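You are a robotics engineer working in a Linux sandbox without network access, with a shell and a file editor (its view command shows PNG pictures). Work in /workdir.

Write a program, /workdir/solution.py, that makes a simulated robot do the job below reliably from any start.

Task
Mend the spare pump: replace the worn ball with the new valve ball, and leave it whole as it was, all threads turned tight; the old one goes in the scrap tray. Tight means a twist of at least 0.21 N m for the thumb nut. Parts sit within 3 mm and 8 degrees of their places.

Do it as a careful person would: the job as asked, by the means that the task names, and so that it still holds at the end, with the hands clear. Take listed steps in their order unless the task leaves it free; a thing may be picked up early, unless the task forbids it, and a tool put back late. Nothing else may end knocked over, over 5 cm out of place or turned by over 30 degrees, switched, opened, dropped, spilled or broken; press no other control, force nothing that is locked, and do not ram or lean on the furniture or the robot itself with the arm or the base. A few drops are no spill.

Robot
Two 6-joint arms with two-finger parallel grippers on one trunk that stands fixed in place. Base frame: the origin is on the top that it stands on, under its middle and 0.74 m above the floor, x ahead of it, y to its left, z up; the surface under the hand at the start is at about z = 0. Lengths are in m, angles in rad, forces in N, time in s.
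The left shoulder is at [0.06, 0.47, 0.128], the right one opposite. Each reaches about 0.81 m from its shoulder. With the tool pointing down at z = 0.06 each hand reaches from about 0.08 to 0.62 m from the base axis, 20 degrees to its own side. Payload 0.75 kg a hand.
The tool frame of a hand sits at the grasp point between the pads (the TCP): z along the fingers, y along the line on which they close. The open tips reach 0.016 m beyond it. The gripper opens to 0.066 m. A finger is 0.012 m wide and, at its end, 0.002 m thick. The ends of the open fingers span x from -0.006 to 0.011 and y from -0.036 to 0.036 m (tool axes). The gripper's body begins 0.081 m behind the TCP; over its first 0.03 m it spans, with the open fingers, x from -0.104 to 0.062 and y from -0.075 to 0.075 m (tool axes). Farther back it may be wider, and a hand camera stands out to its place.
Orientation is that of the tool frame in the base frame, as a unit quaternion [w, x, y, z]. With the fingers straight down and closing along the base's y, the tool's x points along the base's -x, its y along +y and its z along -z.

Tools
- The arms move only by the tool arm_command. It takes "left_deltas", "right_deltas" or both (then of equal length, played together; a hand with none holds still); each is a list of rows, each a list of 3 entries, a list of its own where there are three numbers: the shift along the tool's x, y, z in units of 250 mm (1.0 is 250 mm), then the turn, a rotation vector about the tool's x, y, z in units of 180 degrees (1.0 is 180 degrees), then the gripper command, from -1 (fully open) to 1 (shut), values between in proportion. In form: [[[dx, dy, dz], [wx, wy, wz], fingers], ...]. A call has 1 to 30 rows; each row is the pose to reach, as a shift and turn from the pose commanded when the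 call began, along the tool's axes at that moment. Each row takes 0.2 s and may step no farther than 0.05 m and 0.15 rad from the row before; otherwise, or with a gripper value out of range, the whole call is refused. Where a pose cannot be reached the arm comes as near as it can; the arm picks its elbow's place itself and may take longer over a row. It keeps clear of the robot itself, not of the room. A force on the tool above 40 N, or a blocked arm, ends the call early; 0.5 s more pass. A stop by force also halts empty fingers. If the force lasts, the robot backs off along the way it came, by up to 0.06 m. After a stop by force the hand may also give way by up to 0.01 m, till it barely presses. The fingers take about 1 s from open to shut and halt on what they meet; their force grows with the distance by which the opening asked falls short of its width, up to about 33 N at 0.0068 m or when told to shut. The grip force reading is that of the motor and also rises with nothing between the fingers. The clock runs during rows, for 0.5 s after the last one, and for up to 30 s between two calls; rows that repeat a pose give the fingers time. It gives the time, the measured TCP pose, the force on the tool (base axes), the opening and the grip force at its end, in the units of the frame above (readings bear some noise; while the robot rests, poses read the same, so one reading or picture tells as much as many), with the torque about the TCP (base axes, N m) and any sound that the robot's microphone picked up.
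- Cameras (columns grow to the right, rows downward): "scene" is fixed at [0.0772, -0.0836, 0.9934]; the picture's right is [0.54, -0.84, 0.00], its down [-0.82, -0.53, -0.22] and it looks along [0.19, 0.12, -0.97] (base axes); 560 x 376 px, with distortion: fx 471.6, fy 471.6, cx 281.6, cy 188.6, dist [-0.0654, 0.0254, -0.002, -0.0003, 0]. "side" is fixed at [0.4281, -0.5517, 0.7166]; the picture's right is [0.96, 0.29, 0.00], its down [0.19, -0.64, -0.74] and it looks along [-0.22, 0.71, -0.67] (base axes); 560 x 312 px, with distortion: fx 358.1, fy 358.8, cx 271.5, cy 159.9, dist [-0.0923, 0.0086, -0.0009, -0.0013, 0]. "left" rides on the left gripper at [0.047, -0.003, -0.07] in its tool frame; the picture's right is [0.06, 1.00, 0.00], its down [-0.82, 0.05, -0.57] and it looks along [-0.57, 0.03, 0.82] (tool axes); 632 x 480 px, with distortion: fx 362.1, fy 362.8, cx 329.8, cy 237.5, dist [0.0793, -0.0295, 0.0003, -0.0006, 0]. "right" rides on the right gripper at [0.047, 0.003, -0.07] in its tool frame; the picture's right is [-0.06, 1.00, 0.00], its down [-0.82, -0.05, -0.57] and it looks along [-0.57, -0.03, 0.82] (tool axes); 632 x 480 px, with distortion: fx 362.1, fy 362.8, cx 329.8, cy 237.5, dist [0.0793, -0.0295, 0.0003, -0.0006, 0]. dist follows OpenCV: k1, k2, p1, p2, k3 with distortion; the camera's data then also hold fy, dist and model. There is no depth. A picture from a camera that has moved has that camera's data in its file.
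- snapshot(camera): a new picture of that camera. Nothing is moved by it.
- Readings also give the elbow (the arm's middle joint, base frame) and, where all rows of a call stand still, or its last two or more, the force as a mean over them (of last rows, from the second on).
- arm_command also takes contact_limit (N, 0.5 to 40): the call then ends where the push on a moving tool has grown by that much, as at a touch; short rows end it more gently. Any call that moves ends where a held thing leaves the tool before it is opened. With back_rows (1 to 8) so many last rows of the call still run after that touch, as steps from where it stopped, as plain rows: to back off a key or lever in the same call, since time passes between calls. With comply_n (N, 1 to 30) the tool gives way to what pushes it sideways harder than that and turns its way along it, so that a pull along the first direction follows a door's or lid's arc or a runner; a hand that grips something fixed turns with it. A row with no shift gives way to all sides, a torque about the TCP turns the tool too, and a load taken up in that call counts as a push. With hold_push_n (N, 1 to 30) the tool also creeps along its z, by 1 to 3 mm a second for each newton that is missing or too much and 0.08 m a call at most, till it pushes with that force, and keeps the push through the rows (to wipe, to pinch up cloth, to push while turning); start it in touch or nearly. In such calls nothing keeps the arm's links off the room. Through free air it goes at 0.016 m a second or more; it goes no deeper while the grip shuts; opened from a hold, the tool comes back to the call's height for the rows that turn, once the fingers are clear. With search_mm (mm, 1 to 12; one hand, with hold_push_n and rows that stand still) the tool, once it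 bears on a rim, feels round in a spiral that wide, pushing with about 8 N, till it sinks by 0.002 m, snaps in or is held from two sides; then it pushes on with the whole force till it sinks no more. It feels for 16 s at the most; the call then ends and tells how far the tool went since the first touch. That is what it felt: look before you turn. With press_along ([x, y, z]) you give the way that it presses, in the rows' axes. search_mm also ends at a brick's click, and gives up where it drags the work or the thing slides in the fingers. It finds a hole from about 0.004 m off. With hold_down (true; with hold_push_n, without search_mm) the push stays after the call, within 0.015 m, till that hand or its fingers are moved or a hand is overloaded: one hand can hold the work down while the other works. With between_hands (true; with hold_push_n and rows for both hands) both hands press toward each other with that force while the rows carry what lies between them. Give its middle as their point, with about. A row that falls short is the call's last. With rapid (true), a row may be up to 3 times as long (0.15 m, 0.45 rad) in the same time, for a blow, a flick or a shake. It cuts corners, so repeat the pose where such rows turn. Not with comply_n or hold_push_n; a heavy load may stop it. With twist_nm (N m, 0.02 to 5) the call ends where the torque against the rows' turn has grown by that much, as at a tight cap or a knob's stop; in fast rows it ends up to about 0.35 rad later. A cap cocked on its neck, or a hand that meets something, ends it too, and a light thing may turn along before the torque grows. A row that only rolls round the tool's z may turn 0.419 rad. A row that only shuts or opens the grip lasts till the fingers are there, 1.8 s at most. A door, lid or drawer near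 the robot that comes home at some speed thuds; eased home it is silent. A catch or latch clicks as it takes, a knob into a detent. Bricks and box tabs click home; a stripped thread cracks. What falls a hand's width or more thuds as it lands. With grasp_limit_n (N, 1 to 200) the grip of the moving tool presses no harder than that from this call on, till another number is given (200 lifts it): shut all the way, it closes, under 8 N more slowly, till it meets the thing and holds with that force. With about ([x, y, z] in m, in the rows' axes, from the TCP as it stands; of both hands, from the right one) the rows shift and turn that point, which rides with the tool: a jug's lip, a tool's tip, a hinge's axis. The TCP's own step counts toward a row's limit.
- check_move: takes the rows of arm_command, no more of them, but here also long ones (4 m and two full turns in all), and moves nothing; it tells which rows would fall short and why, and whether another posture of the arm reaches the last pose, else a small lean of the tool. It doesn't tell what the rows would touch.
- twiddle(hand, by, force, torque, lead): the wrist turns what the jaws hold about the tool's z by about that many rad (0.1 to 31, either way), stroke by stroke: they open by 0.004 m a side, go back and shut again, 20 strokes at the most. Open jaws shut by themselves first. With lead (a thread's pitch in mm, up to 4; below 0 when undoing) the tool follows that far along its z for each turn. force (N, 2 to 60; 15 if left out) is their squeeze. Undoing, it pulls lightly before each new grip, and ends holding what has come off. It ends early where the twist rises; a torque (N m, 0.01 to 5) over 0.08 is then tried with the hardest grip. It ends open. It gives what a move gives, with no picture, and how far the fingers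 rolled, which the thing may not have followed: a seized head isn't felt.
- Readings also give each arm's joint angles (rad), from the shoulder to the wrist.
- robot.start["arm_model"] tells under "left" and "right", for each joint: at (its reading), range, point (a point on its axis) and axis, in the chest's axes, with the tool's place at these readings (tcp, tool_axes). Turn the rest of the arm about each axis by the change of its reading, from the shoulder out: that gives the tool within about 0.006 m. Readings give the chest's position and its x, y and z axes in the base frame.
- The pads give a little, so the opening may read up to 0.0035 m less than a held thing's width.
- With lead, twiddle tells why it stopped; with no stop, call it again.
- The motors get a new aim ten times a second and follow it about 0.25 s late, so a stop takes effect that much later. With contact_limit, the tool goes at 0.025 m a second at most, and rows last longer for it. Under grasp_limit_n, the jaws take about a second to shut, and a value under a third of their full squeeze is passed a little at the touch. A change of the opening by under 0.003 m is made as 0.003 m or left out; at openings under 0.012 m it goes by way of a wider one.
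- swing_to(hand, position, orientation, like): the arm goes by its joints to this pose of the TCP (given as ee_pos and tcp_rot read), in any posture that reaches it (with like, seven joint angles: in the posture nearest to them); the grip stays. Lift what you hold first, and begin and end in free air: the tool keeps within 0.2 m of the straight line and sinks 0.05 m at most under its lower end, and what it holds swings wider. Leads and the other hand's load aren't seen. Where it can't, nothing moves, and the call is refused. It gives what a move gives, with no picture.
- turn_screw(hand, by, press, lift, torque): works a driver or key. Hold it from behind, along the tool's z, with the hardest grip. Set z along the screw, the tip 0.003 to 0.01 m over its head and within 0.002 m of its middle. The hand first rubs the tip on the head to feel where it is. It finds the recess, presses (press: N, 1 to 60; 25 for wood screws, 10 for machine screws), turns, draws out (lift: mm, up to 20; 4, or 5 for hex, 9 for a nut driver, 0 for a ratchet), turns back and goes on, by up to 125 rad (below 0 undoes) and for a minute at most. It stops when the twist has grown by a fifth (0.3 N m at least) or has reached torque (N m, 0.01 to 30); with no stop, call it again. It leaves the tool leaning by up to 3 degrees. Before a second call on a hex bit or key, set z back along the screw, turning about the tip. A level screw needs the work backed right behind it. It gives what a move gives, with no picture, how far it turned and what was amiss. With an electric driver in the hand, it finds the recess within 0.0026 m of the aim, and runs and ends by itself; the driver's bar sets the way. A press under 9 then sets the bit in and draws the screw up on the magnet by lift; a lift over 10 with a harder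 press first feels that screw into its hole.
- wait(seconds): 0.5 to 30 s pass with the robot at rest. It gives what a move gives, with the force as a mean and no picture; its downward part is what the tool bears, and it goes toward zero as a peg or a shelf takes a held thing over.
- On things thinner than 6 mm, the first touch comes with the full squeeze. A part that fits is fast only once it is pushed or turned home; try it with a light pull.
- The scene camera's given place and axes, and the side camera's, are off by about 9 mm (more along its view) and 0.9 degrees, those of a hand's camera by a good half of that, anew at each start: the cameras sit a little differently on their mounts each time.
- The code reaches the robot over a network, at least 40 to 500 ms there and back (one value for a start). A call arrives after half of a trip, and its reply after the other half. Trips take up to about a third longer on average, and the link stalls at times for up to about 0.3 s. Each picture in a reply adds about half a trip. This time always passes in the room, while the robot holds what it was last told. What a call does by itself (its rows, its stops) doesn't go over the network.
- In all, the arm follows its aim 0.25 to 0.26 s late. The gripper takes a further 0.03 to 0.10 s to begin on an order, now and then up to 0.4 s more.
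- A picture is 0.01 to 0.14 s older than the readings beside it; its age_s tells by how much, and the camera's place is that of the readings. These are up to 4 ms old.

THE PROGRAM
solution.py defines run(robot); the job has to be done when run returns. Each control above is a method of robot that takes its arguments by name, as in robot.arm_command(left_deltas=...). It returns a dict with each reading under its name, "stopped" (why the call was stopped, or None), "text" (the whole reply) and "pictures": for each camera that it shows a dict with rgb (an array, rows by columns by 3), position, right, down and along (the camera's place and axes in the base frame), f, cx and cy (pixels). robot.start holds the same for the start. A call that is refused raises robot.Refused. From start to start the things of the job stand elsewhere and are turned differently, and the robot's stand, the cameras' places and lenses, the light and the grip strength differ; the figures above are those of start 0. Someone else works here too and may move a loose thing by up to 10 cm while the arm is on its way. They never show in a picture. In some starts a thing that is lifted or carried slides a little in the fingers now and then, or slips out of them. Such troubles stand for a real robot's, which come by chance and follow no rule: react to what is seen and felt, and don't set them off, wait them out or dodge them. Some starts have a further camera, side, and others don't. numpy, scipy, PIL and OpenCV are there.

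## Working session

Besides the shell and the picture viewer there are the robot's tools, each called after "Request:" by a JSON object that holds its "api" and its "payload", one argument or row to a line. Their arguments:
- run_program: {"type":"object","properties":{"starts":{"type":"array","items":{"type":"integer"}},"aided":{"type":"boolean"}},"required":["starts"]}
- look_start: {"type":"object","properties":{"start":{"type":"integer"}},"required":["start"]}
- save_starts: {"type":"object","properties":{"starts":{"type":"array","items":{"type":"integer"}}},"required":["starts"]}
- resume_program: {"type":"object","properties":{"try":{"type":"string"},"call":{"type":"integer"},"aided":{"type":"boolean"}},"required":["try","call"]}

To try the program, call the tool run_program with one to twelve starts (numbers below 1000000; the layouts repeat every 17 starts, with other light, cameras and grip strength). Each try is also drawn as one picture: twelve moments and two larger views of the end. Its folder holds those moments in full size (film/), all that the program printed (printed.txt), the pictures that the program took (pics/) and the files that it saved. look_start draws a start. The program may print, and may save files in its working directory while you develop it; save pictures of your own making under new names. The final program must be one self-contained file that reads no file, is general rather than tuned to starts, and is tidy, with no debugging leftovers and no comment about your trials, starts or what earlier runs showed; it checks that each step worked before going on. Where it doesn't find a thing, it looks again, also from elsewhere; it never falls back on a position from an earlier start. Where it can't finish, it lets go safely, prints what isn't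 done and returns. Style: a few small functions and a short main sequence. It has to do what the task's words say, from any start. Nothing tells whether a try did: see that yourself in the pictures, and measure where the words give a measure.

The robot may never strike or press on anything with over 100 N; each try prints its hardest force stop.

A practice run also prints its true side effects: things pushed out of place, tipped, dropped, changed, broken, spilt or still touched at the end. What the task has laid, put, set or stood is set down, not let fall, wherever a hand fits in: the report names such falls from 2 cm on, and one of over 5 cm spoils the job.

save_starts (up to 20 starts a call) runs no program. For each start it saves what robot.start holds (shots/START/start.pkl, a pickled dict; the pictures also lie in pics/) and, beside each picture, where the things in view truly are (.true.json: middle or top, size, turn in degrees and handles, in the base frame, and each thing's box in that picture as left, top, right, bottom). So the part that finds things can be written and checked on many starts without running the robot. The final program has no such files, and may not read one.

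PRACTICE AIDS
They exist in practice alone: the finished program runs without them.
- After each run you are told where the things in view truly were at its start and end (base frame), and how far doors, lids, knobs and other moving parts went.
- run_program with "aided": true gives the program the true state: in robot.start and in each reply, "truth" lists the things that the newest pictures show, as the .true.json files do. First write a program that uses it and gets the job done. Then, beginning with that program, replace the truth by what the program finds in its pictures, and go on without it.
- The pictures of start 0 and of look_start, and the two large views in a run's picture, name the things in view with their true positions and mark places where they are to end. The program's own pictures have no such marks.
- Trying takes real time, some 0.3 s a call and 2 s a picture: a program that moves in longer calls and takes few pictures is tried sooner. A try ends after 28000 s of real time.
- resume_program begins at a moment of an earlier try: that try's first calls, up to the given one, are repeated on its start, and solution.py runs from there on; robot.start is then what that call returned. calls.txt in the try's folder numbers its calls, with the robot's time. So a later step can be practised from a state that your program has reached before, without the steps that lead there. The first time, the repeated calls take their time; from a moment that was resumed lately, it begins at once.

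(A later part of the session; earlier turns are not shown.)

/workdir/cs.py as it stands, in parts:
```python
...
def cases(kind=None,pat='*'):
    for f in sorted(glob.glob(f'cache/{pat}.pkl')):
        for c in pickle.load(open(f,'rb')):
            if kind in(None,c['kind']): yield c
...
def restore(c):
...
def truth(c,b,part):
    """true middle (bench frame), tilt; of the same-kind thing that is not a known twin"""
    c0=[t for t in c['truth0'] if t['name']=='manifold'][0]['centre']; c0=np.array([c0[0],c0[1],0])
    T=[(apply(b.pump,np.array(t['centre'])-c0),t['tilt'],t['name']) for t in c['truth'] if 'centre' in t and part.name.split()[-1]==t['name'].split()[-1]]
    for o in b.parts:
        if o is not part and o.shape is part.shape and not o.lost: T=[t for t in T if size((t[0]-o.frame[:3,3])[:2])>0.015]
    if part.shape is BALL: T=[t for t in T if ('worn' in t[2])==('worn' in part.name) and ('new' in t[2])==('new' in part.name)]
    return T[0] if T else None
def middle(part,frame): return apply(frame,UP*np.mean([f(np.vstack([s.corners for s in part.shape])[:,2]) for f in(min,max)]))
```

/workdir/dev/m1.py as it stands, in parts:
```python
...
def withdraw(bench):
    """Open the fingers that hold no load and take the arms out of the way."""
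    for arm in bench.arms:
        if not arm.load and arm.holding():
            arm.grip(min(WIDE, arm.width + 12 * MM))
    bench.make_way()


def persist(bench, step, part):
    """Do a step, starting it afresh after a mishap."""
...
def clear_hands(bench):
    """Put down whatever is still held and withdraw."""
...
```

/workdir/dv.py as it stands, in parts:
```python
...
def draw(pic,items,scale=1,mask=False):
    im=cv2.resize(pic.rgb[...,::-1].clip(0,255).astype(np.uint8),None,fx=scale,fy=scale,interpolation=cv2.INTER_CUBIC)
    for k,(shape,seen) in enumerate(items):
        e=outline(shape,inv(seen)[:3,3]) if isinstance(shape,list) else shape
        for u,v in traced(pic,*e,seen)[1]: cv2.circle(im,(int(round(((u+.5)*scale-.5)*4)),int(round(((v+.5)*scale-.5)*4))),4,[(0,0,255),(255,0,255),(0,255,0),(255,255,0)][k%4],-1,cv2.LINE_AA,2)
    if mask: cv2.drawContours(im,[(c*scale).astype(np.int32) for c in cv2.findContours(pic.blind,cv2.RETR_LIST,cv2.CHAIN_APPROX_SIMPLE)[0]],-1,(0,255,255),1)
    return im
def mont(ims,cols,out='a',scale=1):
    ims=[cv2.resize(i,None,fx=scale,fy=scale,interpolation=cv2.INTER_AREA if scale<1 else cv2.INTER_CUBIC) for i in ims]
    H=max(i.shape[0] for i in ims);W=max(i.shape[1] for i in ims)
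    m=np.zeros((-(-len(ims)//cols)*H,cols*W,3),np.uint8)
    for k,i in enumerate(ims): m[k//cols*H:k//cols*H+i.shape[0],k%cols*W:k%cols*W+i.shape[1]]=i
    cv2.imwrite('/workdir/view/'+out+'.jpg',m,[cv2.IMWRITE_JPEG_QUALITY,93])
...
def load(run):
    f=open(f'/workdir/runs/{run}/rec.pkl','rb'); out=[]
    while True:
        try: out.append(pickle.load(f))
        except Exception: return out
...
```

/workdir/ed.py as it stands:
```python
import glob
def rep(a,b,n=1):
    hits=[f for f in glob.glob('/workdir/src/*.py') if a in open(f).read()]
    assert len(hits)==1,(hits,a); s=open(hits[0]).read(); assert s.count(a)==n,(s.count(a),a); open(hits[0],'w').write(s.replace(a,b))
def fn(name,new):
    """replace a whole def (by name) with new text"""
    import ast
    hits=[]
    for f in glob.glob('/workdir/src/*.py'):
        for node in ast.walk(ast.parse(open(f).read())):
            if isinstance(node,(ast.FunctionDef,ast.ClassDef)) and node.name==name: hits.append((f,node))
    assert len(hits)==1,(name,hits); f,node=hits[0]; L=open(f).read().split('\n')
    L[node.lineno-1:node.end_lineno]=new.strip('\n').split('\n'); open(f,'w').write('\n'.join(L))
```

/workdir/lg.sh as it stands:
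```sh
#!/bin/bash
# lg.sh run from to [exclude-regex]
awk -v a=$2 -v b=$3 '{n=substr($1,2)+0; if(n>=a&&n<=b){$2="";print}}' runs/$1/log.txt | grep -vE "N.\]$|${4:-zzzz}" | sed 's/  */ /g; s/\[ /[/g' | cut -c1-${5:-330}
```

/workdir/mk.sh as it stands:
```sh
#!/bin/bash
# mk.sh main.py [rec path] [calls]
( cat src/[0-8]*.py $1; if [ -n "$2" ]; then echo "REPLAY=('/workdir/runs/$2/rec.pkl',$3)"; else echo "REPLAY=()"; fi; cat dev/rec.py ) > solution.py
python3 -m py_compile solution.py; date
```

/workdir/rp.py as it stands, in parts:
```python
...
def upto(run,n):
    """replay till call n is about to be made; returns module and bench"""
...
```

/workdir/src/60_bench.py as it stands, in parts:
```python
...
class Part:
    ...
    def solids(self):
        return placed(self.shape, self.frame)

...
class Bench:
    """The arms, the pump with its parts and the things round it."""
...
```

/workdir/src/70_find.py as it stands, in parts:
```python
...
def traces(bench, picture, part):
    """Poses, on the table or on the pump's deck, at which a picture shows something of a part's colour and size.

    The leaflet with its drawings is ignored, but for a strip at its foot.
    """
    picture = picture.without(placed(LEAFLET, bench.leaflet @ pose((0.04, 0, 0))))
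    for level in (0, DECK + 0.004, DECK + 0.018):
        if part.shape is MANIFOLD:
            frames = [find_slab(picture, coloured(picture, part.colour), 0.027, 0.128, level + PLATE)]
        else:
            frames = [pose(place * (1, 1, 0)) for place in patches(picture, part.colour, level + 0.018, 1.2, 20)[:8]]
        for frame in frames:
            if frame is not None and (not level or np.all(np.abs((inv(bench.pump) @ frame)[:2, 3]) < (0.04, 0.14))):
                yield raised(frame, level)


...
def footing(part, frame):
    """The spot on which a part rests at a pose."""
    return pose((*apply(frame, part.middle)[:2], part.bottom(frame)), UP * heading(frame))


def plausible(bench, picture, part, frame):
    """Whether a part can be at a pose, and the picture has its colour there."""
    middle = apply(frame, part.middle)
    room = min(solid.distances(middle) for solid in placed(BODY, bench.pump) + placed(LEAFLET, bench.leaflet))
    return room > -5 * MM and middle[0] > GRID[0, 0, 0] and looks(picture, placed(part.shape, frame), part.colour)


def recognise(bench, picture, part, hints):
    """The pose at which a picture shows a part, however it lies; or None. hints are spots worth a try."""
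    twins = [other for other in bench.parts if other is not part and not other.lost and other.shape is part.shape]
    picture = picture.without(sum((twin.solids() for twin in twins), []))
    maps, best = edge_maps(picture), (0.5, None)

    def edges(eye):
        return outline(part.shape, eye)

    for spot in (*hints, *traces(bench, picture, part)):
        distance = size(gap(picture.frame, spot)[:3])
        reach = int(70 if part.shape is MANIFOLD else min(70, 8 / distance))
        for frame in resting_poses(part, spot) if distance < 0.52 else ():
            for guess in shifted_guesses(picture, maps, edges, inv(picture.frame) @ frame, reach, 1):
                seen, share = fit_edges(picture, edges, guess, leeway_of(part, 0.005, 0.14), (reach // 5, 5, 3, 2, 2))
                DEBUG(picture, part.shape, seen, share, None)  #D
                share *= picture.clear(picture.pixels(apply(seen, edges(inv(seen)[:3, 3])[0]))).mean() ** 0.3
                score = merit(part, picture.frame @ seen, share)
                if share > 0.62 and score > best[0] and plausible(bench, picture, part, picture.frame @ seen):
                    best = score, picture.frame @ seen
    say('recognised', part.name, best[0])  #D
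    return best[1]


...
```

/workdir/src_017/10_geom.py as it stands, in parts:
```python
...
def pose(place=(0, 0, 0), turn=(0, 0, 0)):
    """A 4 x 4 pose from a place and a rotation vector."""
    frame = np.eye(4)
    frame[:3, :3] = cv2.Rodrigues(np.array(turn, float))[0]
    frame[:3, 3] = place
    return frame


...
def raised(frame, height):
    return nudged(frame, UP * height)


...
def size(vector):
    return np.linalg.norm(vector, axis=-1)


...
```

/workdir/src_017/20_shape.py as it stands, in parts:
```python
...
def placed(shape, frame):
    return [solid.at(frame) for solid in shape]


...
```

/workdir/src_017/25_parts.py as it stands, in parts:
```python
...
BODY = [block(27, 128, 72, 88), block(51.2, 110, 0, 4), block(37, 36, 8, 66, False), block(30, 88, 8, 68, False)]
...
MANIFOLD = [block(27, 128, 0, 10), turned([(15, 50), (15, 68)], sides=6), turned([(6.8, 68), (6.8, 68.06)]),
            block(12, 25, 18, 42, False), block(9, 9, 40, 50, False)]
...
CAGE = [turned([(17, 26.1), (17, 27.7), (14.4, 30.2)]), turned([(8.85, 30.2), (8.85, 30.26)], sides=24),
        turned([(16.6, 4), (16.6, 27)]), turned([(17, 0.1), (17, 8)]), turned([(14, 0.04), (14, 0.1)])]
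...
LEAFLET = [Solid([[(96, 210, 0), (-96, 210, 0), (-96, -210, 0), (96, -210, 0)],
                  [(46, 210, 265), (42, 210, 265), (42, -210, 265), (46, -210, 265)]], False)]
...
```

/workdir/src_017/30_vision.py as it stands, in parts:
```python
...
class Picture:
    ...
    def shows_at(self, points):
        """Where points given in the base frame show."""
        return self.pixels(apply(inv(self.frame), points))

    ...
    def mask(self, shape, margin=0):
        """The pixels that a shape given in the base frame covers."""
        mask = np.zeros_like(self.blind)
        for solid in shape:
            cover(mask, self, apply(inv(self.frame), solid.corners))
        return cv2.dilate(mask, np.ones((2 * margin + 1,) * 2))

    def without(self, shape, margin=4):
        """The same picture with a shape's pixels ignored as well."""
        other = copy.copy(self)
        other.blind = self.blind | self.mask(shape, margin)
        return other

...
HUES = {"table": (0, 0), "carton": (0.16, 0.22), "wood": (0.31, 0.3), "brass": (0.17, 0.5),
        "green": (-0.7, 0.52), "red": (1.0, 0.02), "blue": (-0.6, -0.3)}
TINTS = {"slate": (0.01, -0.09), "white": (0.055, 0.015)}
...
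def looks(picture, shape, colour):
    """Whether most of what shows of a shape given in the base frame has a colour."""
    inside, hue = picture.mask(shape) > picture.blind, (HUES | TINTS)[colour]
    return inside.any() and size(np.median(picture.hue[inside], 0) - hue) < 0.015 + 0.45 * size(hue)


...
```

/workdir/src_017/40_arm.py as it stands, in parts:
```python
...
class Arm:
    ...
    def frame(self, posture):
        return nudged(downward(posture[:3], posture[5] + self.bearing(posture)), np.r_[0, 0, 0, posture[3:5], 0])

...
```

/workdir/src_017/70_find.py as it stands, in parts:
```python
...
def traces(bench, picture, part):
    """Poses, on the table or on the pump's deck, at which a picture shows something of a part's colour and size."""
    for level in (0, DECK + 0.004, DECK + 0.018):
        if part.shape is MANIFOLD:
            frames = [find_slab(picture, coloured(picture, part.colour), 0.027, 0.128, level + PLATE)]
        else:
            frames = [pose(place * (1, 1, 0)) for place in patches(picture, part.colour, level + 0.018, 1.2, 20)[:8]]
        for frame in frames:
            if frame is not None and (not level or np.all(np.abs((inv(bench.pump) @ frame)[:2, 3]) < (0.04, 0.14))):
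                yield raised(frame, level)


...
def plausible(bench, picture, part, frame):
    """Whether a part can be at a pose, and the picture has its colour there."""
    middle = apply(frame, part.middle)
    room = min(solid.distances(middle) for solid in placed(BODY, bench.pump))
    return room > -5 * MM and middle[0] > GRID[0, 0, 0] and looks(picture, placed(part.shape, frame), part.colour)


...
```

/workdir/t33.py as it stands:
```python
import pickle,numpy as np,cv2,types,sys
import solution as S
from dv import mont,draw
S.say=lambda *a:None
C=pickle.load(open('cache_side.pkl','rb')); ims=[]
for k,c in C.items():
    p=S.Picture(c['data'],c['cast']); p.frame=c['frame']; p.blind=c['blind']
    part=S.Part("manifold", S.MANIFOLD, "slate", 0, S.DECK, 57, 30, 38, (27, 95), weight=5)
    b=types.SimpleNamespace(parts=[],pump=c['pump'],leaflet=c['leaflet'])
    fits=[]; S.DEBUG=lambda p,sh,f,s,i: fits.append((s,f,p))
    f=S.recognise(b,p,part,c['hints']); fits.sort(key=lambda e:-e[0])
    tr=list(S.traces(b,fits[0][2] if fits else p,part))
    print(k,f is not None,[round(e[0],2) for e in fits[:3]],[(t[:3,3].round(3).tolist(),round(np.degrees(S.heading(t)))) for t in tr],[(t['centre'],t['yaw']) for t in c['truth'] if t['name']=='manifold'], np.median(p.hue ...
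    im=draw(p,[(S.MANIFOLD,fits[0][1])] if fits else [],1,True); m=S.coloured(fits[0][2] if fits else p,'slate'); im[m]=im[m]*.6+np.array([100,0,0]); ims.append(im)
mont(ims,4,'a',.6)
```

View /workdir/view/a.jpg

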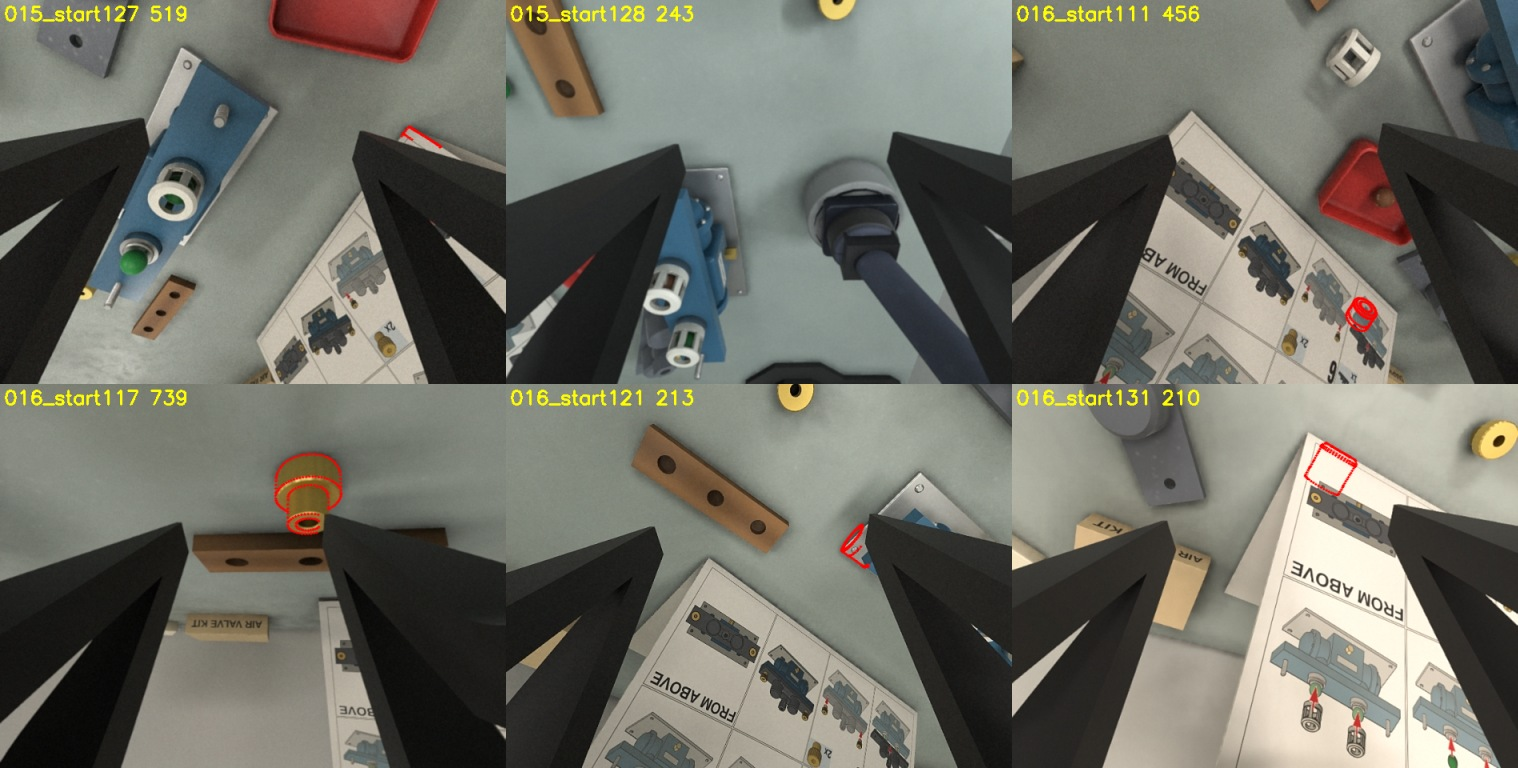

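```bash
cd /workdir && python3 - <<'E'
from ed import *
rep('''size.

    The leaflet with its drawings is ignored, but for a strip at its foot.
    """
    picture = picture.without(placed(LEAFLET, bench.leaflet @ pose((0.04, 0, 0))))
''','''size."""
''')
rep("for solid in placed(BODY, bench.pump) + placed(LEAFLET, bench.leaflet))\n    return room","for solid in placed(BODY, bench.pump))\n    return room")
rep('''    picture = picture.without(sum((twin.solids() for twin in twins), []))
''','''    drawings = [] if part.shape is MANIFOLD else placed(LEAFLET, bench.leaflet)
    picture = picture.without(sum((twin.solids() for twin in twins), drawings))
''')
E
./mk.sh dev/m1.py;  OMP_NUM_THREADS=1 python3 t33.py | cut -c1-30
cat > t36.py <<'E'
from cs import *
import dv
ims=[]; dv.say=lambda *a:0
for c in cases('rec'):
    if (c['run'][-3:],c['n']) in [('127',531),('130',231),('130',233),('111',388),('111',451),('111',456),('117',401),('126',311),('126',319),('131',206),('131',212)]:
        b,pic,part=restore(c); t=truth(c,b,part)
        if part.shape is not CAGE: continue
        fits=[]; dv.DEBUG=lambda p,sh,f,s,i: fits.append((s,f))
        hints=list(c['hints'])[:2]+[raised(footing(part,b.pump@part.place),h*part.entry) for h in (0,.5,.9)]
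        r=recognise(b,pic,part,hints)
        fits=sorted([f for f in fits if size(middle(part,pic.frame@f[1])-t[0])<.03],key=lambda f:-f[0])
        print(c['run'],c['n'],r is not None,t[1],len(fits),[round(float(f[0]),2) for f in fits[:2]],fits and np.median(pic.hue[pic.mask(placed(CAGE,pic.frame@fits[0][1]))>pic.blind],0))
        im=draw(pic,[(part.shape,fits[0][1])] if fits else [],2); u,v=(pic.shows_at(t[0])*2).astype(int); im=np.pad(im,((120,120),(120,120),(0,0)))[v:v+240,u:u+240].copy(); cv2.putText(im,str(c['n']),(5,25),0,.8,(0,255,255),2); ims.append(im)
mont(ims,6,'a',1)
E
OMP_NUM_THREADS=1 python3 t36.py
```

```text
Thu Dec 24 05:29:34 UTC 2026
('018_start147', 171) True [np
('018_start147', 173) True [np
('018_start147', 214) True [np
('018_start147', 219) True [np
('018_start147', 221) False []
('018_start150', 192) True [np
('018_start150', 194) True [np
('018_start149', 433) True [np
('018_start149', 454) True [np
('018_start149', 456) True [np
015_start127 531 False 90 0 [] []
015_start130 231 False 90 0 [] []
015_start130 233 False 90 0 [] []
016_start111 388 False 90 28 [0.81, 0.6] [0.057  0.0243]
016_start111 451 False 90 14 [0.56, 0.56] [0.0607 0.0291]
016_start111 456 False 90 28 [0.59, 0.58] [0.0532 0.0084]
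016_start117 401 False 90 11 [0.38, 0.37] [0.0027 0.0153]
016_start126 311 False 160 36 [0.6, 0.55] [0.0573 0.0124]
016_start126 319 False 161 28 [0.61, 0.6] [0.0585 0.0137]
016_start131 206 False 0 70 [0.78, 0.78] [ 0.0331 -0.0237]
016_start131 212 False 0 70 [0.81, 0.81] [ 0.0179 -0.0202]
```

View /workdir/view/a.jpg

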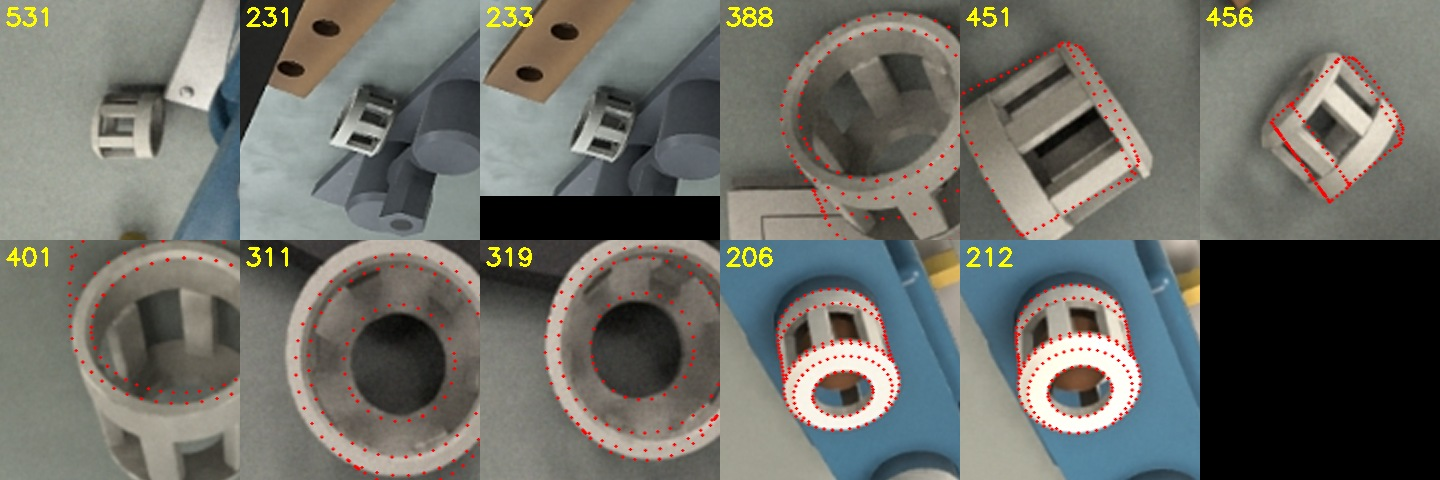

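```bash
cd /workdir && python3 - <<'E'
from ed import *
fn('looks','''def looks(picture, shape, colour):
    """Whether most of what shows of a shape given in the base frame has a colour, glare aside."""
    inside = (picture.mask(shape) > picture.blind) & (picture.rgb.min(2) < 228)
    hue = (HUES | TINTS)[colour]
    return inside.any() and size(np.median(picture.hue[inside], 0) - hue) < 0.015 + 0.45 * size(hue)
''')
E
OMP_NUM_THREADS=1 python3 t36.py | tail -2
cat > dev/side.py <<'E'

def run(robot):
    """resume with a toppled manifold: state of the recorded run is rebuilt by its own code"""
    import sys, json
    T=[t for t in robot.start['truth']] if 'truth' in robot.start else []
    key=round(robot.start['time'],1)
    state=min(STATES,key=lambda s:abs(s['time']-key))
    robot.start={**state['start'],**{k:v for k,v in robot.start.items() if k!='pictures'}}
    bench=Bench(robot)
    for p,s in zip(bench.parts,state['parts']): p.__dict__.update(s)
    for a,s in zip(bench.arms,state['arms']): a.__dict__.update(s)
    bench.__dict__.update(state['things'])
    try:
        withdraw(bench)
        persist(bench,take_off,bench.manifold)
        persist(bench,put_on,bench.manifold)
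        print('done')
    except Trouble as t: print(t)
    clear_hands(bench)
E
cat > mkstate.py <<'E'
from rp import *
import base64
out=[]
for a in sys.argv[1:]:
    run,n=a.split(':'); n=int(n); S,b=upto(run,n+1); R=load(run)
    out.append(dict(time=R[n][2]['time'],start={'arm_model':R[0]['arm_model'],'truth':R[0]['truth'],'chest position':R[0]['chest position'],'pictures':{k:None for k in R[0]['pictures']}},
      parts=[{k:getattr(p,k) for k in('frame','place','fitted','lost')} for p in b.parts],
      arms=[{k:getattr(p,k) for k in('mount','error','opening','cast','aim','unsure')} for p in b.arms],
      things={k:getattr(b,k) for k in('pump','tray','rest','leaflet','scene_error')}))
    print(a,out[-1]['time'],[(p.name,p.fitted,p.lost) for p in b.parts if p.lost])
open('dev/states.py','w').write('import pickle,base64\nSTATES=pickle.loads(base64.b64decode(%r))\n'%base64.b64encode(pickle.dumps(out)))
E
OMP_NUM_THREADS=1 python3 mkstate.py 018_start147:167 018_start149:428 018_start150:188; sed -i "s/robot.start={\*\*state\['start'\],\*\*{k:v for k,v in robot.start.items() if k!='pictures'}}/robot.start={**robot.start,**state['start']}/" dev/side.py; cat dev/m1.py dev/states.py dev/side.py > dev/m2.py; ./mk.sh dev/m2.py; for a in 147:167 149:428 150:188; do grep -E "^ *${a#*:}\b" runs/018_start${a%:*}/calls.txt | cut -c1-100; done
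```

```text
016_start131 206 True 0 70 [0.78, 0.78] [ 0.0331 -0.0237]
016_start131 212 True 0 70 [0.81, 0.81] [ 0.0179 -0.0202]
018_start147:167 260.3 [('manifold', False, True), ('worn ball', True, True)]
018_start149:428 563.1 [('manifold', False, True)]
018_start150:188 283.0 [('manifold', False, True), ('worn ball', True, True)]
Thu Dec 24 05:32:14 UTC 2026
167 260.3 s arm_command
428 563.1 s arm_command
188 283.0 s arm_command
```

Request:
{"api": "resume_program", "payload": {
  "try": "018_start150",
  "call": 188,
  "aided": true
}}

```text
start 150: the program ran to its end; ended at 285 s after 1 calls; force stops 0; side effects: none; picture: runs/019_start150/film.png
truly, at the start (base frame, m): valve ball middle [0.298, -0.094, 0.011], turned 169.0 degrees; manifold middle [0.185, -0.04, 0.122], turned -90.0 degrees; thumb nut middle [0.185, 0.07, 0.11], turned -90.0 degrees; thumb nut middle [0.185, -0.15, 0.11], turned -90.0 degrees; pump scrap top [0.166, 0.222, 0.004], turned 177.0 degrees; leaflet middle [0.495, -0.077, 0.133], turned -93.0 degrees; ball rest middle [0.265, -0.29, 0.006], turned -90.0 degrees; scrap tray middle [0.166, 0.222, 0.015], turned 177.0 degrees
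truly, at the end (base frame, m): valve ball middle [0.185, 0.005, 0.108], turned -90.0 degrees; ball cage middle [0.185, 0.005, 0.111], turned -90.0 degrees; valve ball middle [0.298, -0.094, 0.011], turned 169.0 degrees; ball cage middle [0.185, -0.085, 0.111], turned -90.0 degrees; manifold middle [0.361, -0.151, 0.024], turned -92.0 degrees; thumb nut middle [0.301, 0.332, 0.012], turned -133.0 degrees; thumb nut middle [0.045, -0.211, 0.012], turned -69.0 degrees; worn ball middle [0.185, -0.085, 0.108], turned -90.0 degrees; pump scrap top [0.166, 0.222, 0.004], turned 177.0 degrees; ball rest middle [0.265, -0.29, 0.006], turned -90.0 degrees; scrap tray middle [0.166, 0.222, 0.015], turned 177.0 degrees; sealed spares carton middle [0.545, -0.405, 0.015], turned -94.0 degrees; sealed lacquer tin middle [0.555, 0.49, 0.039], turned -45.0 degrees; sealed spares carton middle [0.545, 0.325, 0.015], turned -84.0 degrees; painted swatch middle [0.565, -0.56, 0.009], turned -120.0 degrees; leaflet middle [0.499, -0.078, 0.133], turned -92.0 degrees
TypeError: unsupported operand type(s) for -: 'NoneType' and 'float'
wall 1 cpu 1 05:38:50
```

Request:
{"api": "resume_program", "payload": {
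  "try": "018_start149",
  "call": 428,
  "aided": true
}}

```text
start 149: the program ran to its end; ended at 567 s after 2 calls; force stops 0; side effects: none; picture: runs/020_start149/film.png
truly, at the start (base frame, m): valve ball middle [0.09, -0.025, 0.011], turned 23.0 degrees; manifold middle [0.235, 0.06, 0.122], turned -90.0 degrees; thumb nut middle [0.235, 0.17, 0.11], turned -90.0 degrees; thumb nut middle [0.235, -0.05, 0.11], turned -90.0 degrees; pump scrap top [0.304, 0.279, 0.004], turned 7.0 degrees; scrap tray middle [0.304, 0.279, 0.015], turned 7.0 degrees; leaflet middle [0.503, 0.088, 0.133], turned -85.0 degrees; ball rest middle [0.315, -0.19, 0.006], turned -90.0 degrees; painted swatch middle [0.615, -0.46, 0.009], turned -120.0 degrees
truly, at the end (base frame, m): valve seat middle [0.235, 0.105, 0.092], turned -90.0 degrees; valve ball middle [0.235, 0.105, 0.108], turned -90.0 degrees; ball cage middle [0.235, 0.106, 0.111], turned -90.0 degrees; valve seat middle [0.235, 0.015, 0.092], turned -90.0 degrees; valve ball middle [0.235, 0.015, 0.108], turned -64.0 degrees; ball cage middle [0.236, 0.015, 0.111], turned -90.0 degrees; manifold middle [0.147, 0.198, 0.024], turned -95.0 degrees; thumb nut middle [0.322, 0.43, 0.012], turned -60.0 degrees; thumb nut middle [0.229, -0.278, 0.013], turned -173.0 degrees; worn ball middle [0.304, 0.285, 0.015], turned 142.0 degrees; pump scrap top [0.304, 0.279, 0.004], turned 7.0 degrees; scrap tray middle [0.304, 0.279, 0.015], turned 7.0 degrees; ball rest middle [0.315, -0.19, 0.006], turned -90.0 degrees; sealed spares carton middle [0.595, 0.425, 0.015], turned -84.0 degrees; sealed spares carton middle [0.595, -0.305, 0.015], turned -94.0 degrees; painted swatch middle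 [0.615, -0.46, 0.009], turned -120.0 degrees
TypeError: unsupported operand type(s) for -: 'NoneType' and 'float'
wall 3 cpu 1 05:49:01
```

Request:
{"api": "resume_program", "payload": {
  "try": "018_start147",
  "call": 167,
  "aided": true
}}

```text
start 147: the program ran to its end; ended at 263 s after 1 calls; force stops 0; side effects: none; picture: runs/021_start147/film.png
truly, at the start (base frame, m): valve ball middle [0.175, -0.164, 0.011], turned -114.0 degrees; manifold middle [0.285, -0.04, 0.122], turned -90.0 degrees; thumb nut middle [0.285, 0.07, 0.11], turned -90.0 degrees; thumb nut middle [0.285, -0.15, 0.11], turned -90.0 degrees; pump scrap top [0.322, 0.16, 0.004], turned -2.0 degrees; scrap tray middle [0.322, 0.16, 0.015], turned -2.0 degrees; ball rest middle [0.365, -0.29, 0.006], turned -90.0 degrees; leaflet middle [0.566, -0.03, 0.133], turned -71.0 degrees
truly, at the end (base frame, m): valve seat middle [0.285, 0.005, 0.094], turned -92.0 degrees; valve ball middle [0.286, 0.005, 0.109], turned -86.0 degrees; valve seat middle [0.284, -0.085, 0.092], turned -90.0 degrees; valve ball middle [0.175, -0.164, 0.011], turned -114.0 degrees; manifold middle [0.418, -0.033, 0.024], turned -73.0 degrees; thumb nut middle [0.173, 0.214, 0.012], turned -101.0 degrees; thumb nut middle [0.254, -0.285, 0.012], turned -167.0 degrees; worn ball middle [0.456, -0.136, 0.011], turned -67.0 degrees; pump scrap top [0.322, 0.16, 0.004], turned -2.0 degrees; ball rest middle [0.365, -0.29, 0.006], turned -90.0 degrees; scrap tray middle [0.322, 0.16, 0.015], turned -2.0 degrees; sealed spares carton middle [0.645, -0.405, 0.015], turned -94.0 degrees; sealed lacquer tin middle [0.655, 0.49, 0.039], turned -45.0 degrees
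TypeError: unsupported operand type(s) for -: 'NoneType' and 'float'
wall 2 cpu 1 05:54:43
```

```bash
cd /workdir && sed -i 's/^        withdraw(bench)$/        withdraw(bench); take_stock(bench)/' dev/side.py && cat dev/m1.py dev/states.py dev/side.py > dev/m2.py; ./mk.sh dev/m2.py
```

```text
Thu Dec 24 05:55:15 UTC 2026
```

Request:
{"api": "resume_program", "payload": {
  "try": "018_start149",
  "call": 428,
  "aided": true
}}

```text
start 149: the program ran to its end; ended at 708 s after 112 calls; force stops 0; side effects: none; picture: runs/022_start149/film.png
truly, at the start (base frame, m): valve ball middle [0.09, -0.025, 0.011], turned 23.0 degrees; manifold middle [0.235, 0.06, 0.122], turned -90.0 degrees; thumb nut middle [0.235, 0.17, 0.11], turned -90.0 degrees; thumb nut middle [0.235, -0.05, 0.11], turned -90.0 degrees; pump scrap top [0.304, 0.279, 0.004], turned 7.0 degrees; scrap tray middle [0.304, 0.279, 0.015], turned 7.0 degrees; leaflet middle [0.503, 0.088, 0.133], turned -85.0 degrees; ball rest middle [0.315, -0.19, 0.006], turned -90.0 degrees; painted swatch middle [0.615, -0.46, 0.009], turned -120.0 degrees
truly, at the end (base frame, m): ball cage middle [0.235, 0.105, 0.111], turned -90.0 degrees; ball cage middle [0.235, 0.015, 0.111], turned -88.0 degrees; manifold middle [0.236, 0.059, 0.122], turned -90.0 degrees; thumb nut middle [0.322, 0.43, 0.012], turned -60.0 degrees; thumb nut middle [0.229, -0.278, 0.013], turned -173.0 degrees; worn ball middle [0.304, 0.285, 0.015], turned 142.0 degrees; pump scrap top [0.304, 0.279, 0.004], turned 7.0 degrees; scrap tray middle [0.304, 0.279, 0.015], turned 7.0 degrees; ball rest middle [0.315, -0.19, 0.006], turned -90.0 degrees; sealed spares carton middle [0.595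, 0.425, 0.015], turned -84.0 degrees; sealed spares carton middle [0.595, -0.305, 0.015], turned -94.0 degrees; painted swatch middle [0.615, -0.46, 0.009], turned -120.0 degrees; sealed lacquer tin middle [0.605, 0.59, 0.039], turned -45.0 degrees; leaflet middle [0.503, 0.088, 0.133], turned -85.0 degrees
Mishap: the manifold slipped out of the fingers.
done
wall 225 cpu 29 05:59:42
```

```bash
cd /workdir && ./lg.sh 022_start149 0 75 "fit|err|settle" 150
```

```text
#4 free manifold [('left', array([0.105, 0.18 ]), 0, np.float64(0.003))]
#7 recognised manifold 0.7170008043872395
#7 found manifold [3.1 1.1 105.6] tilt [-0.6 -5.7] yaw -1.4 true [1. -3. 136.] 6
#7 plan manifold left 7.9 [-0. -0. 66.]
#9 recognised manifold 0.8046231636409968
#9 spot manifold [4.5 -0.2 102.8] tilt [-0.4 -6.3] yaw -1.3 true [1. -3. 136.] 6
#11 spot manifold [2.5 0.5 103. ] tilt [-0.5 -6.2] yaw -1.3 true [1. -3. 136.] 6
#22 spot manifold [2.2 0.4 103.8] tilt [-0.7 -6.2] yaw -1.0 true [1. -3. 136.] 6
#23 grip l z168.5 lag -3,-2,-18 f -0,-2,0 tq 0.0 w 29.6
#23 lift 0.0,0.0,0.0 0.0,0.0,0.0 l z168.5 lag -3,-2,-18 f -0,-2,0 tq 0.0 w 29.6
#24 lift 0.2,0.1,-1.6 -0.0,-0.1,-0.0 l z170.1 lag -3,-2,-20 f -1,-4,-2 tq 0.0 w 29.6
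#25 lift 0.3,-0.7,-5.1 -0.2,-0.1,-0.1 l z173.6 lag -4,-2,-21 f -1,-3,-7 tq 0.03 w 29.6
#26 lift 0.0,-0.5,-13.5 -0.2,-0.1,-0.0 l z182.0 lag -3,-2,-19 f -1,-0,-6 tq -0.01 w 29.6
#27 lift -1.0,-0.9,-22.4 -0.3,0.1,-0.0 l z190.9 lag -3,-1,-18 f -1,3,-5 tq 0.01 w 29.6
#28 lift -1.5,-1.2,-28.6 -0.3,0.1,-0.1 l z197.1 lag -1,0,-18 f -1,3,-6 tq -0.01 w 29.6
#29 hold -0.0,-0.2,-0.6 0.8,-0.5,0.2 [0.0276 -0.075 -0.9968 -0.0019 0.0042 0.0642]
#29 free manifold [('left', array([0.105, 0.18 ]), 0, np.float64(0.003))]
#29 plan manifold left 3.9 [-4. 2. 82.]
#31 hold -0.0,-0.0,0.1 0.0,-0.0,-0.0 [0.0279 -0.0746 -0.9968 -0.0019 0.0042 0.0644]
#34 lower -0.2,0.2,-34.2 -0.2,0.1,0.0 l z73.7 lag -1,-1,3 f 0,0,-0 tq -0.01 w 29.6
#35 lower -1.0,0.5,-29.4 0.2,-0.2,-0.2 l z68.9 lag 0,-1,1 f 1,-1,1 tq 0.0 w 29.6
#36 lower -1.2,-0.0,-26.8 0.3,-0.1,-0.3 l z66.3 lag 1,-0,2 f 0,-0,0 tq -0.01 w 29.6
#37 lower -0.7,-0.1,-26.0 0.2,0.1,-0.3 l z65.5 lag 1,-0,4 f 1,3,18 tq 0.11 w 29.5
#39 open l z65.4 lag 2,0,1 f -0,-1,0 tq 0.0 w 43.5
#41 spot manifold [-128.5 121.1 2.4] tilt [-0.5 0.2] yaw -0.2 true [-130. 121. 34.] 0
#43 plan manifold left 3.7 [-0. 0. -99.]
#46 spot manifold [-130.6 121.9 0.5] tilt [0.7 -0.2] yaw -0.2 true [-130. 121. 34.] 0
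#48 spot manifold [-131. 121.2 0.5] tilt [1.2 0. ] yaw -0.2 true [-130. 121. 34.] 0
#53 spot manifold [-131.2 121.2 1.6] tilt [1. -0.2] yaw 0.1 true [-130. 121. 34.] 0
#54 grip l z66.2 lag -0,-1,2 f -1,-2,12 tq -0.13 w 29.3
#55 hold 1.6,-0.6,0.5 -0.1,1.7,0.1 [-0.0415 -0.0044 -0.9991 0.0023 0.0003 0.0651]
#55 plan manifold left 6.5 [0. 2. -113.]
#56 arm_command ['heard: thud', 'stopped in row 10 (left hand): the held thing left the tool; the commanded pose is now the measured one']
#56 MISHAP the manifold slipped out of the fingers
#62 recognised manifold 0.772182817762085
#62 found manifold [-92.8 87.8 0.9] tilt [0.1 -0.1] yaw -1.6 true [-94. 88. 34.] 0
#62 plan manifold left 4.7 [-0. -0. 74.]
#64 recognised manifold 0.8350095645733037
#64 spot manifold [-92. 87.7 -0.4] tilt [-0.4 0.2] yaw -1.5 true [-94. 88. 34.] 0
#66 spot manifold [-91.9 87.6 -0. ] tilt [-0.6 0.2] yaw -1.4 true [-94. 88. 34.] 0
#71 spot manifold [-91.2 87.7 1.1] tilt [-1.3 0.2] yaw -0.7 true [-94. 88. 34.] 0
#72 grip l z64.0 lag -2,-1,1 f -1,0,11 tq -0.09 w 29.3
#73 hold 0.8,0.8,-0.0 -0.0,0.8,0.5 [-0.002 -0.0049 -1. 0.0002 0.0004 0.0629]
#73 plan manifold left 6.7 [-0. -0. 67.]
```

Request:
{"api": "resume_program", "payload": {
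  "try": "018_start150",
  "call": 188,
  "aided": true
}}

```text
start 150: the program ran to its end; ended at 388 s after 86 calls; force stops 0; side effects: none; picture: runs/023_start150/film.png
truly, at the start (base frame, m): valve ball middle [0.298, -0.094, 0.011], turned 169.0 degrees; manifold middle [0.185, -0.04, 0.122], turned -90.0 degrees; thumb nut middle [0.185, 0.07, 0.11], turned -90.0 degrees; thumb nut middle [0.185, -0.15, 0.11], turned -90.0 degrees; pump scrap top [0.166, 0.222, 0.004], turned 177.0 degrees; leaflet middle [0.495, -0.077, 0.133], turned -93.0 degrees; ball rest middle [0.265, -0.29, 0.006], turned -90.0 degrees; scrap tray middle [0.166, 0.222, 0.015], turned 177.0 degrees
truly, at the end (base frame, m): valve seat middle [0.185, 0.005, 0.092], turned -90.0 degrees; valve ball middle [0.185, 0.005, 0.108], turned -90.0 degrees; ball cage middle [0.185, 0.005, 0.111], turned -90.0 degrees; valve seat middle [0.185, -0.085, 0.092], turned -90.0 degrees; valve ball middle [0.298, -0.094, 0.011], turned 169.0 degrees; ball cage middle [0.185, -0.085, 0.111], turned -90.0 degrees; manifold middle [0.186, -0.039, 0.122], turned 90.0 degrees; thumb nut middle [0.301, 0.332, 0.012], turned -133.0 degrees; thumb nut middle [0.045, -0.211, 0.012], turned -69.0 degrees; worn ball middle [0.185, -0.085, 0.108], turned -90.0 degrees; pump scrap top [0.166, 0.222, 0.004], turned 177.0 degrees; ball rest middle [0.265, -0.29, 0.006], turned -90.0 degrees; scrap tray middle [0.166, 0.222, 0.015], turned 177.0 degrees; sealed spares carton middle [0.545, -0.405, 0.015], turned -94.0 degrees; sealed lacquer tin middle [0.555, 0.49, 0.039], turned -45.0 degrees; sealed spares carton middle [0.545, 0.325, 0.015], turned -84.0 degrees
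done
wall 156 cpu 18 06:03:15
```

```bash
cd /workdir && ./lg.sh 023_start150 0 48 "fit|err" 130
```

```text
#2 free manifold [('right', array([0.325, -0.46 ]), -45, np.float64(0.012))]
#5 recognised manifold 0.8797103540884192
#5 found manifold [214.4 -112.1 27.8] tilt [-56.8 2.3] yaw 177.6 true [176. -111. 24.] 96
#5 plan manifold right 9.4 [-0. -7. 44.]
#7 recognised manifold 0.8120650391996774
#7 spot manifold [210.5 -110.6 28.6] tilt [-56.8 1.9] yaw 178.0 true [176. -111. 24.] 96
#9 spot manifold [209.6 -110. 27.4] tilt [-56.9 2. ] yaw 178.0 true [176. -111. 24.] 96
#9 settle 0.6,1.3,-15.3 0.9,0.2,-0.1 r z88.8 lag 1,-1,-1 f 1,0,2 tq 0.01 w 24.1
#10 settle 0.5,-0.2,-3.5 0.6,0.3,-0.1 r z77.0 lag 0,-1,-0 f -0,1,2 tq -0.03 w 24.1
#10 settle 1.9,-0.3,-15.4 0.6,0.3,-0.1 r z77.0 lag 0,-1,-0 f -0,1,2 tq -0.03 w 24.1
#11 settle 1.9,-1.1,-2.8 0.5,0.2,0.0 r z64.4 lag -1,0,-1 f 0,-0,3 tq -0.02 w 24.1
#12 settle 1.2,-0.6,-7.6 0.4,0.1,0.2 r z61.3 lag -1,0,-2 f -0,0,2 tq -0.02 w 24.1
#13 settle 0.6,-0.3,-2.3 0.2,0.0,0.0 r z56.0 lag -1,0,-1 f 1,1,2 tq -0.04 w 24.1
#14 settle -0.3,-0.2,0.8 0.2,-0.1,0.1 r z52.9 lag -1,1,-2 f -1,-1,1 tq -0.05 w 24.1
#15 spot manifold [209.1 -109.3 27.4] tilt [-56.9 1.7] yaw 178.2 true [176. -111. 24.] 96
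#16 grip r z51.9 lag -1,0,-3 f 0,2,9 tq 0.0 w 9.9
#17 hold 0.0,-0.0,0.1 -0.4,0.0,0.0 [0.0039 0.9999 -0.0104 -0.0007 -0.0047 0.0253]
#17 free manifold [('right', array([0.39, -0.48]), 60, np.float64(-0.008))]
#17 plan manifold right 2.6 [45. -26. -26.]
#17 DROP detour 0.012821039663979905
#20 hold 0.7,-0.2,6.2 0.6,0.4,0.4 [-0.0031 1. -0.0006 -0.0001 -0.0049 0.0315]
#20 settle 0.8,-3.8,-18.6 0.7,-1.1,-0.6 r z70.6 lag -2,-1,-0 f 0,0,-0 tq 0.08 w 9.9
#21 settle -0.7,-0.9,-2.9 0.3,-0.8,-0.1 r z54.8 lag -1,-0,-1 f 1,-1,-0 tq 0.11 w 9.9
#22 lower -0.6,-0.6,-36.3 -0.1,-0.3,0.1 r z50.9 lag -1,-0,-2 f 1,-1,-0 tq 0.12 w 9.9
#23 lower 0.0,-1.1,-33.5 -0.1,-0.3,0.1 r z48.1 lag -1,1,-2 f 2,-1,0 tq 0.1 w 9.9
#24 lower 0.5,-0.2,-30.3 0.1,-0.2,0.1 r z45.0 lag -2,1,-2 f 0,-1,0 tq 0.06 w 9.9
#25 lower 0.4,-0.3,-27.6 0.1,-0.0,0.0 r z42.3 lag -2,1,-1 f 0,-0,0 tq 0.09 w 9.9
#26 lower -0.6,-0.0,-26.1 0.3,0.6,-0.3 r z40.7 lag -1,1,-0 f -1,0,2 tq 0.0 w 9.9
#27 lower -1.3,-0.7,-25.1 -0.1,0.8,-0.3 r z39.5 lag -1,2,2 f -1,0,6 tq 0.1 w 9.9
#28 lower -1.5,-0.5,-24.9 0.0,0.9,-0.1 r z39.3 lag 0,2,4 f -2,0,9 tq 0.25 w 9.9
#30 open r z36.5 lag -1,1,-1 f 0,-1,1 tq 0.01 w 23.8
#32 recognised manifold 0.7596362116491138
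#32 spot manifold [206.8 -434. 0.8] tilt [-1.2 -0.1] yaw 60.1 true [207. -443. 34.] 0
#34 plan manifold right 4.1 [0. -0. 61.]
#36 spot manifold [209.4 -443.1 0.6] tilt [-0.3 1. ] yaw 58.7 true [207. -443. 34.] 0
#38 spot manifold [209.2 -442.3 0.5] tilt [-0.2 1. ] yaw 58.7 true [207. -443. 34.] 0
#38 settle 0.1,-2.0,-15.7 -0.1,-0.0,-0.3 r z102.1 lag -0,2,0 f 1,-0,1 tq 0.01 w 43.9
#39 settle -0.6,-0.6,-3.0 -0.0,-0.1,-0.1 r z89.4 lag 0,3,0 f 1,-1,2 tq 0.02 w 43.9
#39 settle -0.8,-0.8,-15.0 -0.0,-0.1,-0.1 r z89.4 lag 0,3,0 f 1,-1,2 tq 0.02 w 43.9
#40 settle 0.7,0.6,-3.7 -0.1,-0.2,0.0 r z78.1 lag -1,2,1 f 1,-0,2 tq -0.04 w 43.9
#40 settle 0.6,0.4,-11.7 -0.1,-0.2,0.0 r z78.1 lag -1,2,1 f 1,-0,2 tq -0.04 w 43.9
#41 settle -0.6,0.8,-2.1 -0.1,-0.2,0.0 r z68.5 lag -0,1,1 f 1,0,2 tq -0.02 w 43.9
#42 settle -0.3,0.7,0.1 -0.1,-0.2,0.0 r z66.3 lag 0,1,0 f 0,1,2 tq 0.01 w 43.9
#43 spot manifold [209.1 -441.4 0.4] tilt [-0.3 0.9] yaw 59.0 true [207. -443. 34.] 0
#44 grip r z65.3 lag -0,0,-1 f 3,1,7 tq 0.06 w 29.2
#45 hold 0.1,-0.9,0.1 0.1,0.1,0.0 [0.015 0.0209 -0.9997 -0.0022 -0.0011 0.0649]
#45 plan manifold right 6.4 [1. 1. -74.]
#48 hold -0.1,-0.1,0.1 0.1,0.0,0.0 [0.0144 0.0224 -0.9996 -0.0023 -0.0012 0.065 ]
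```

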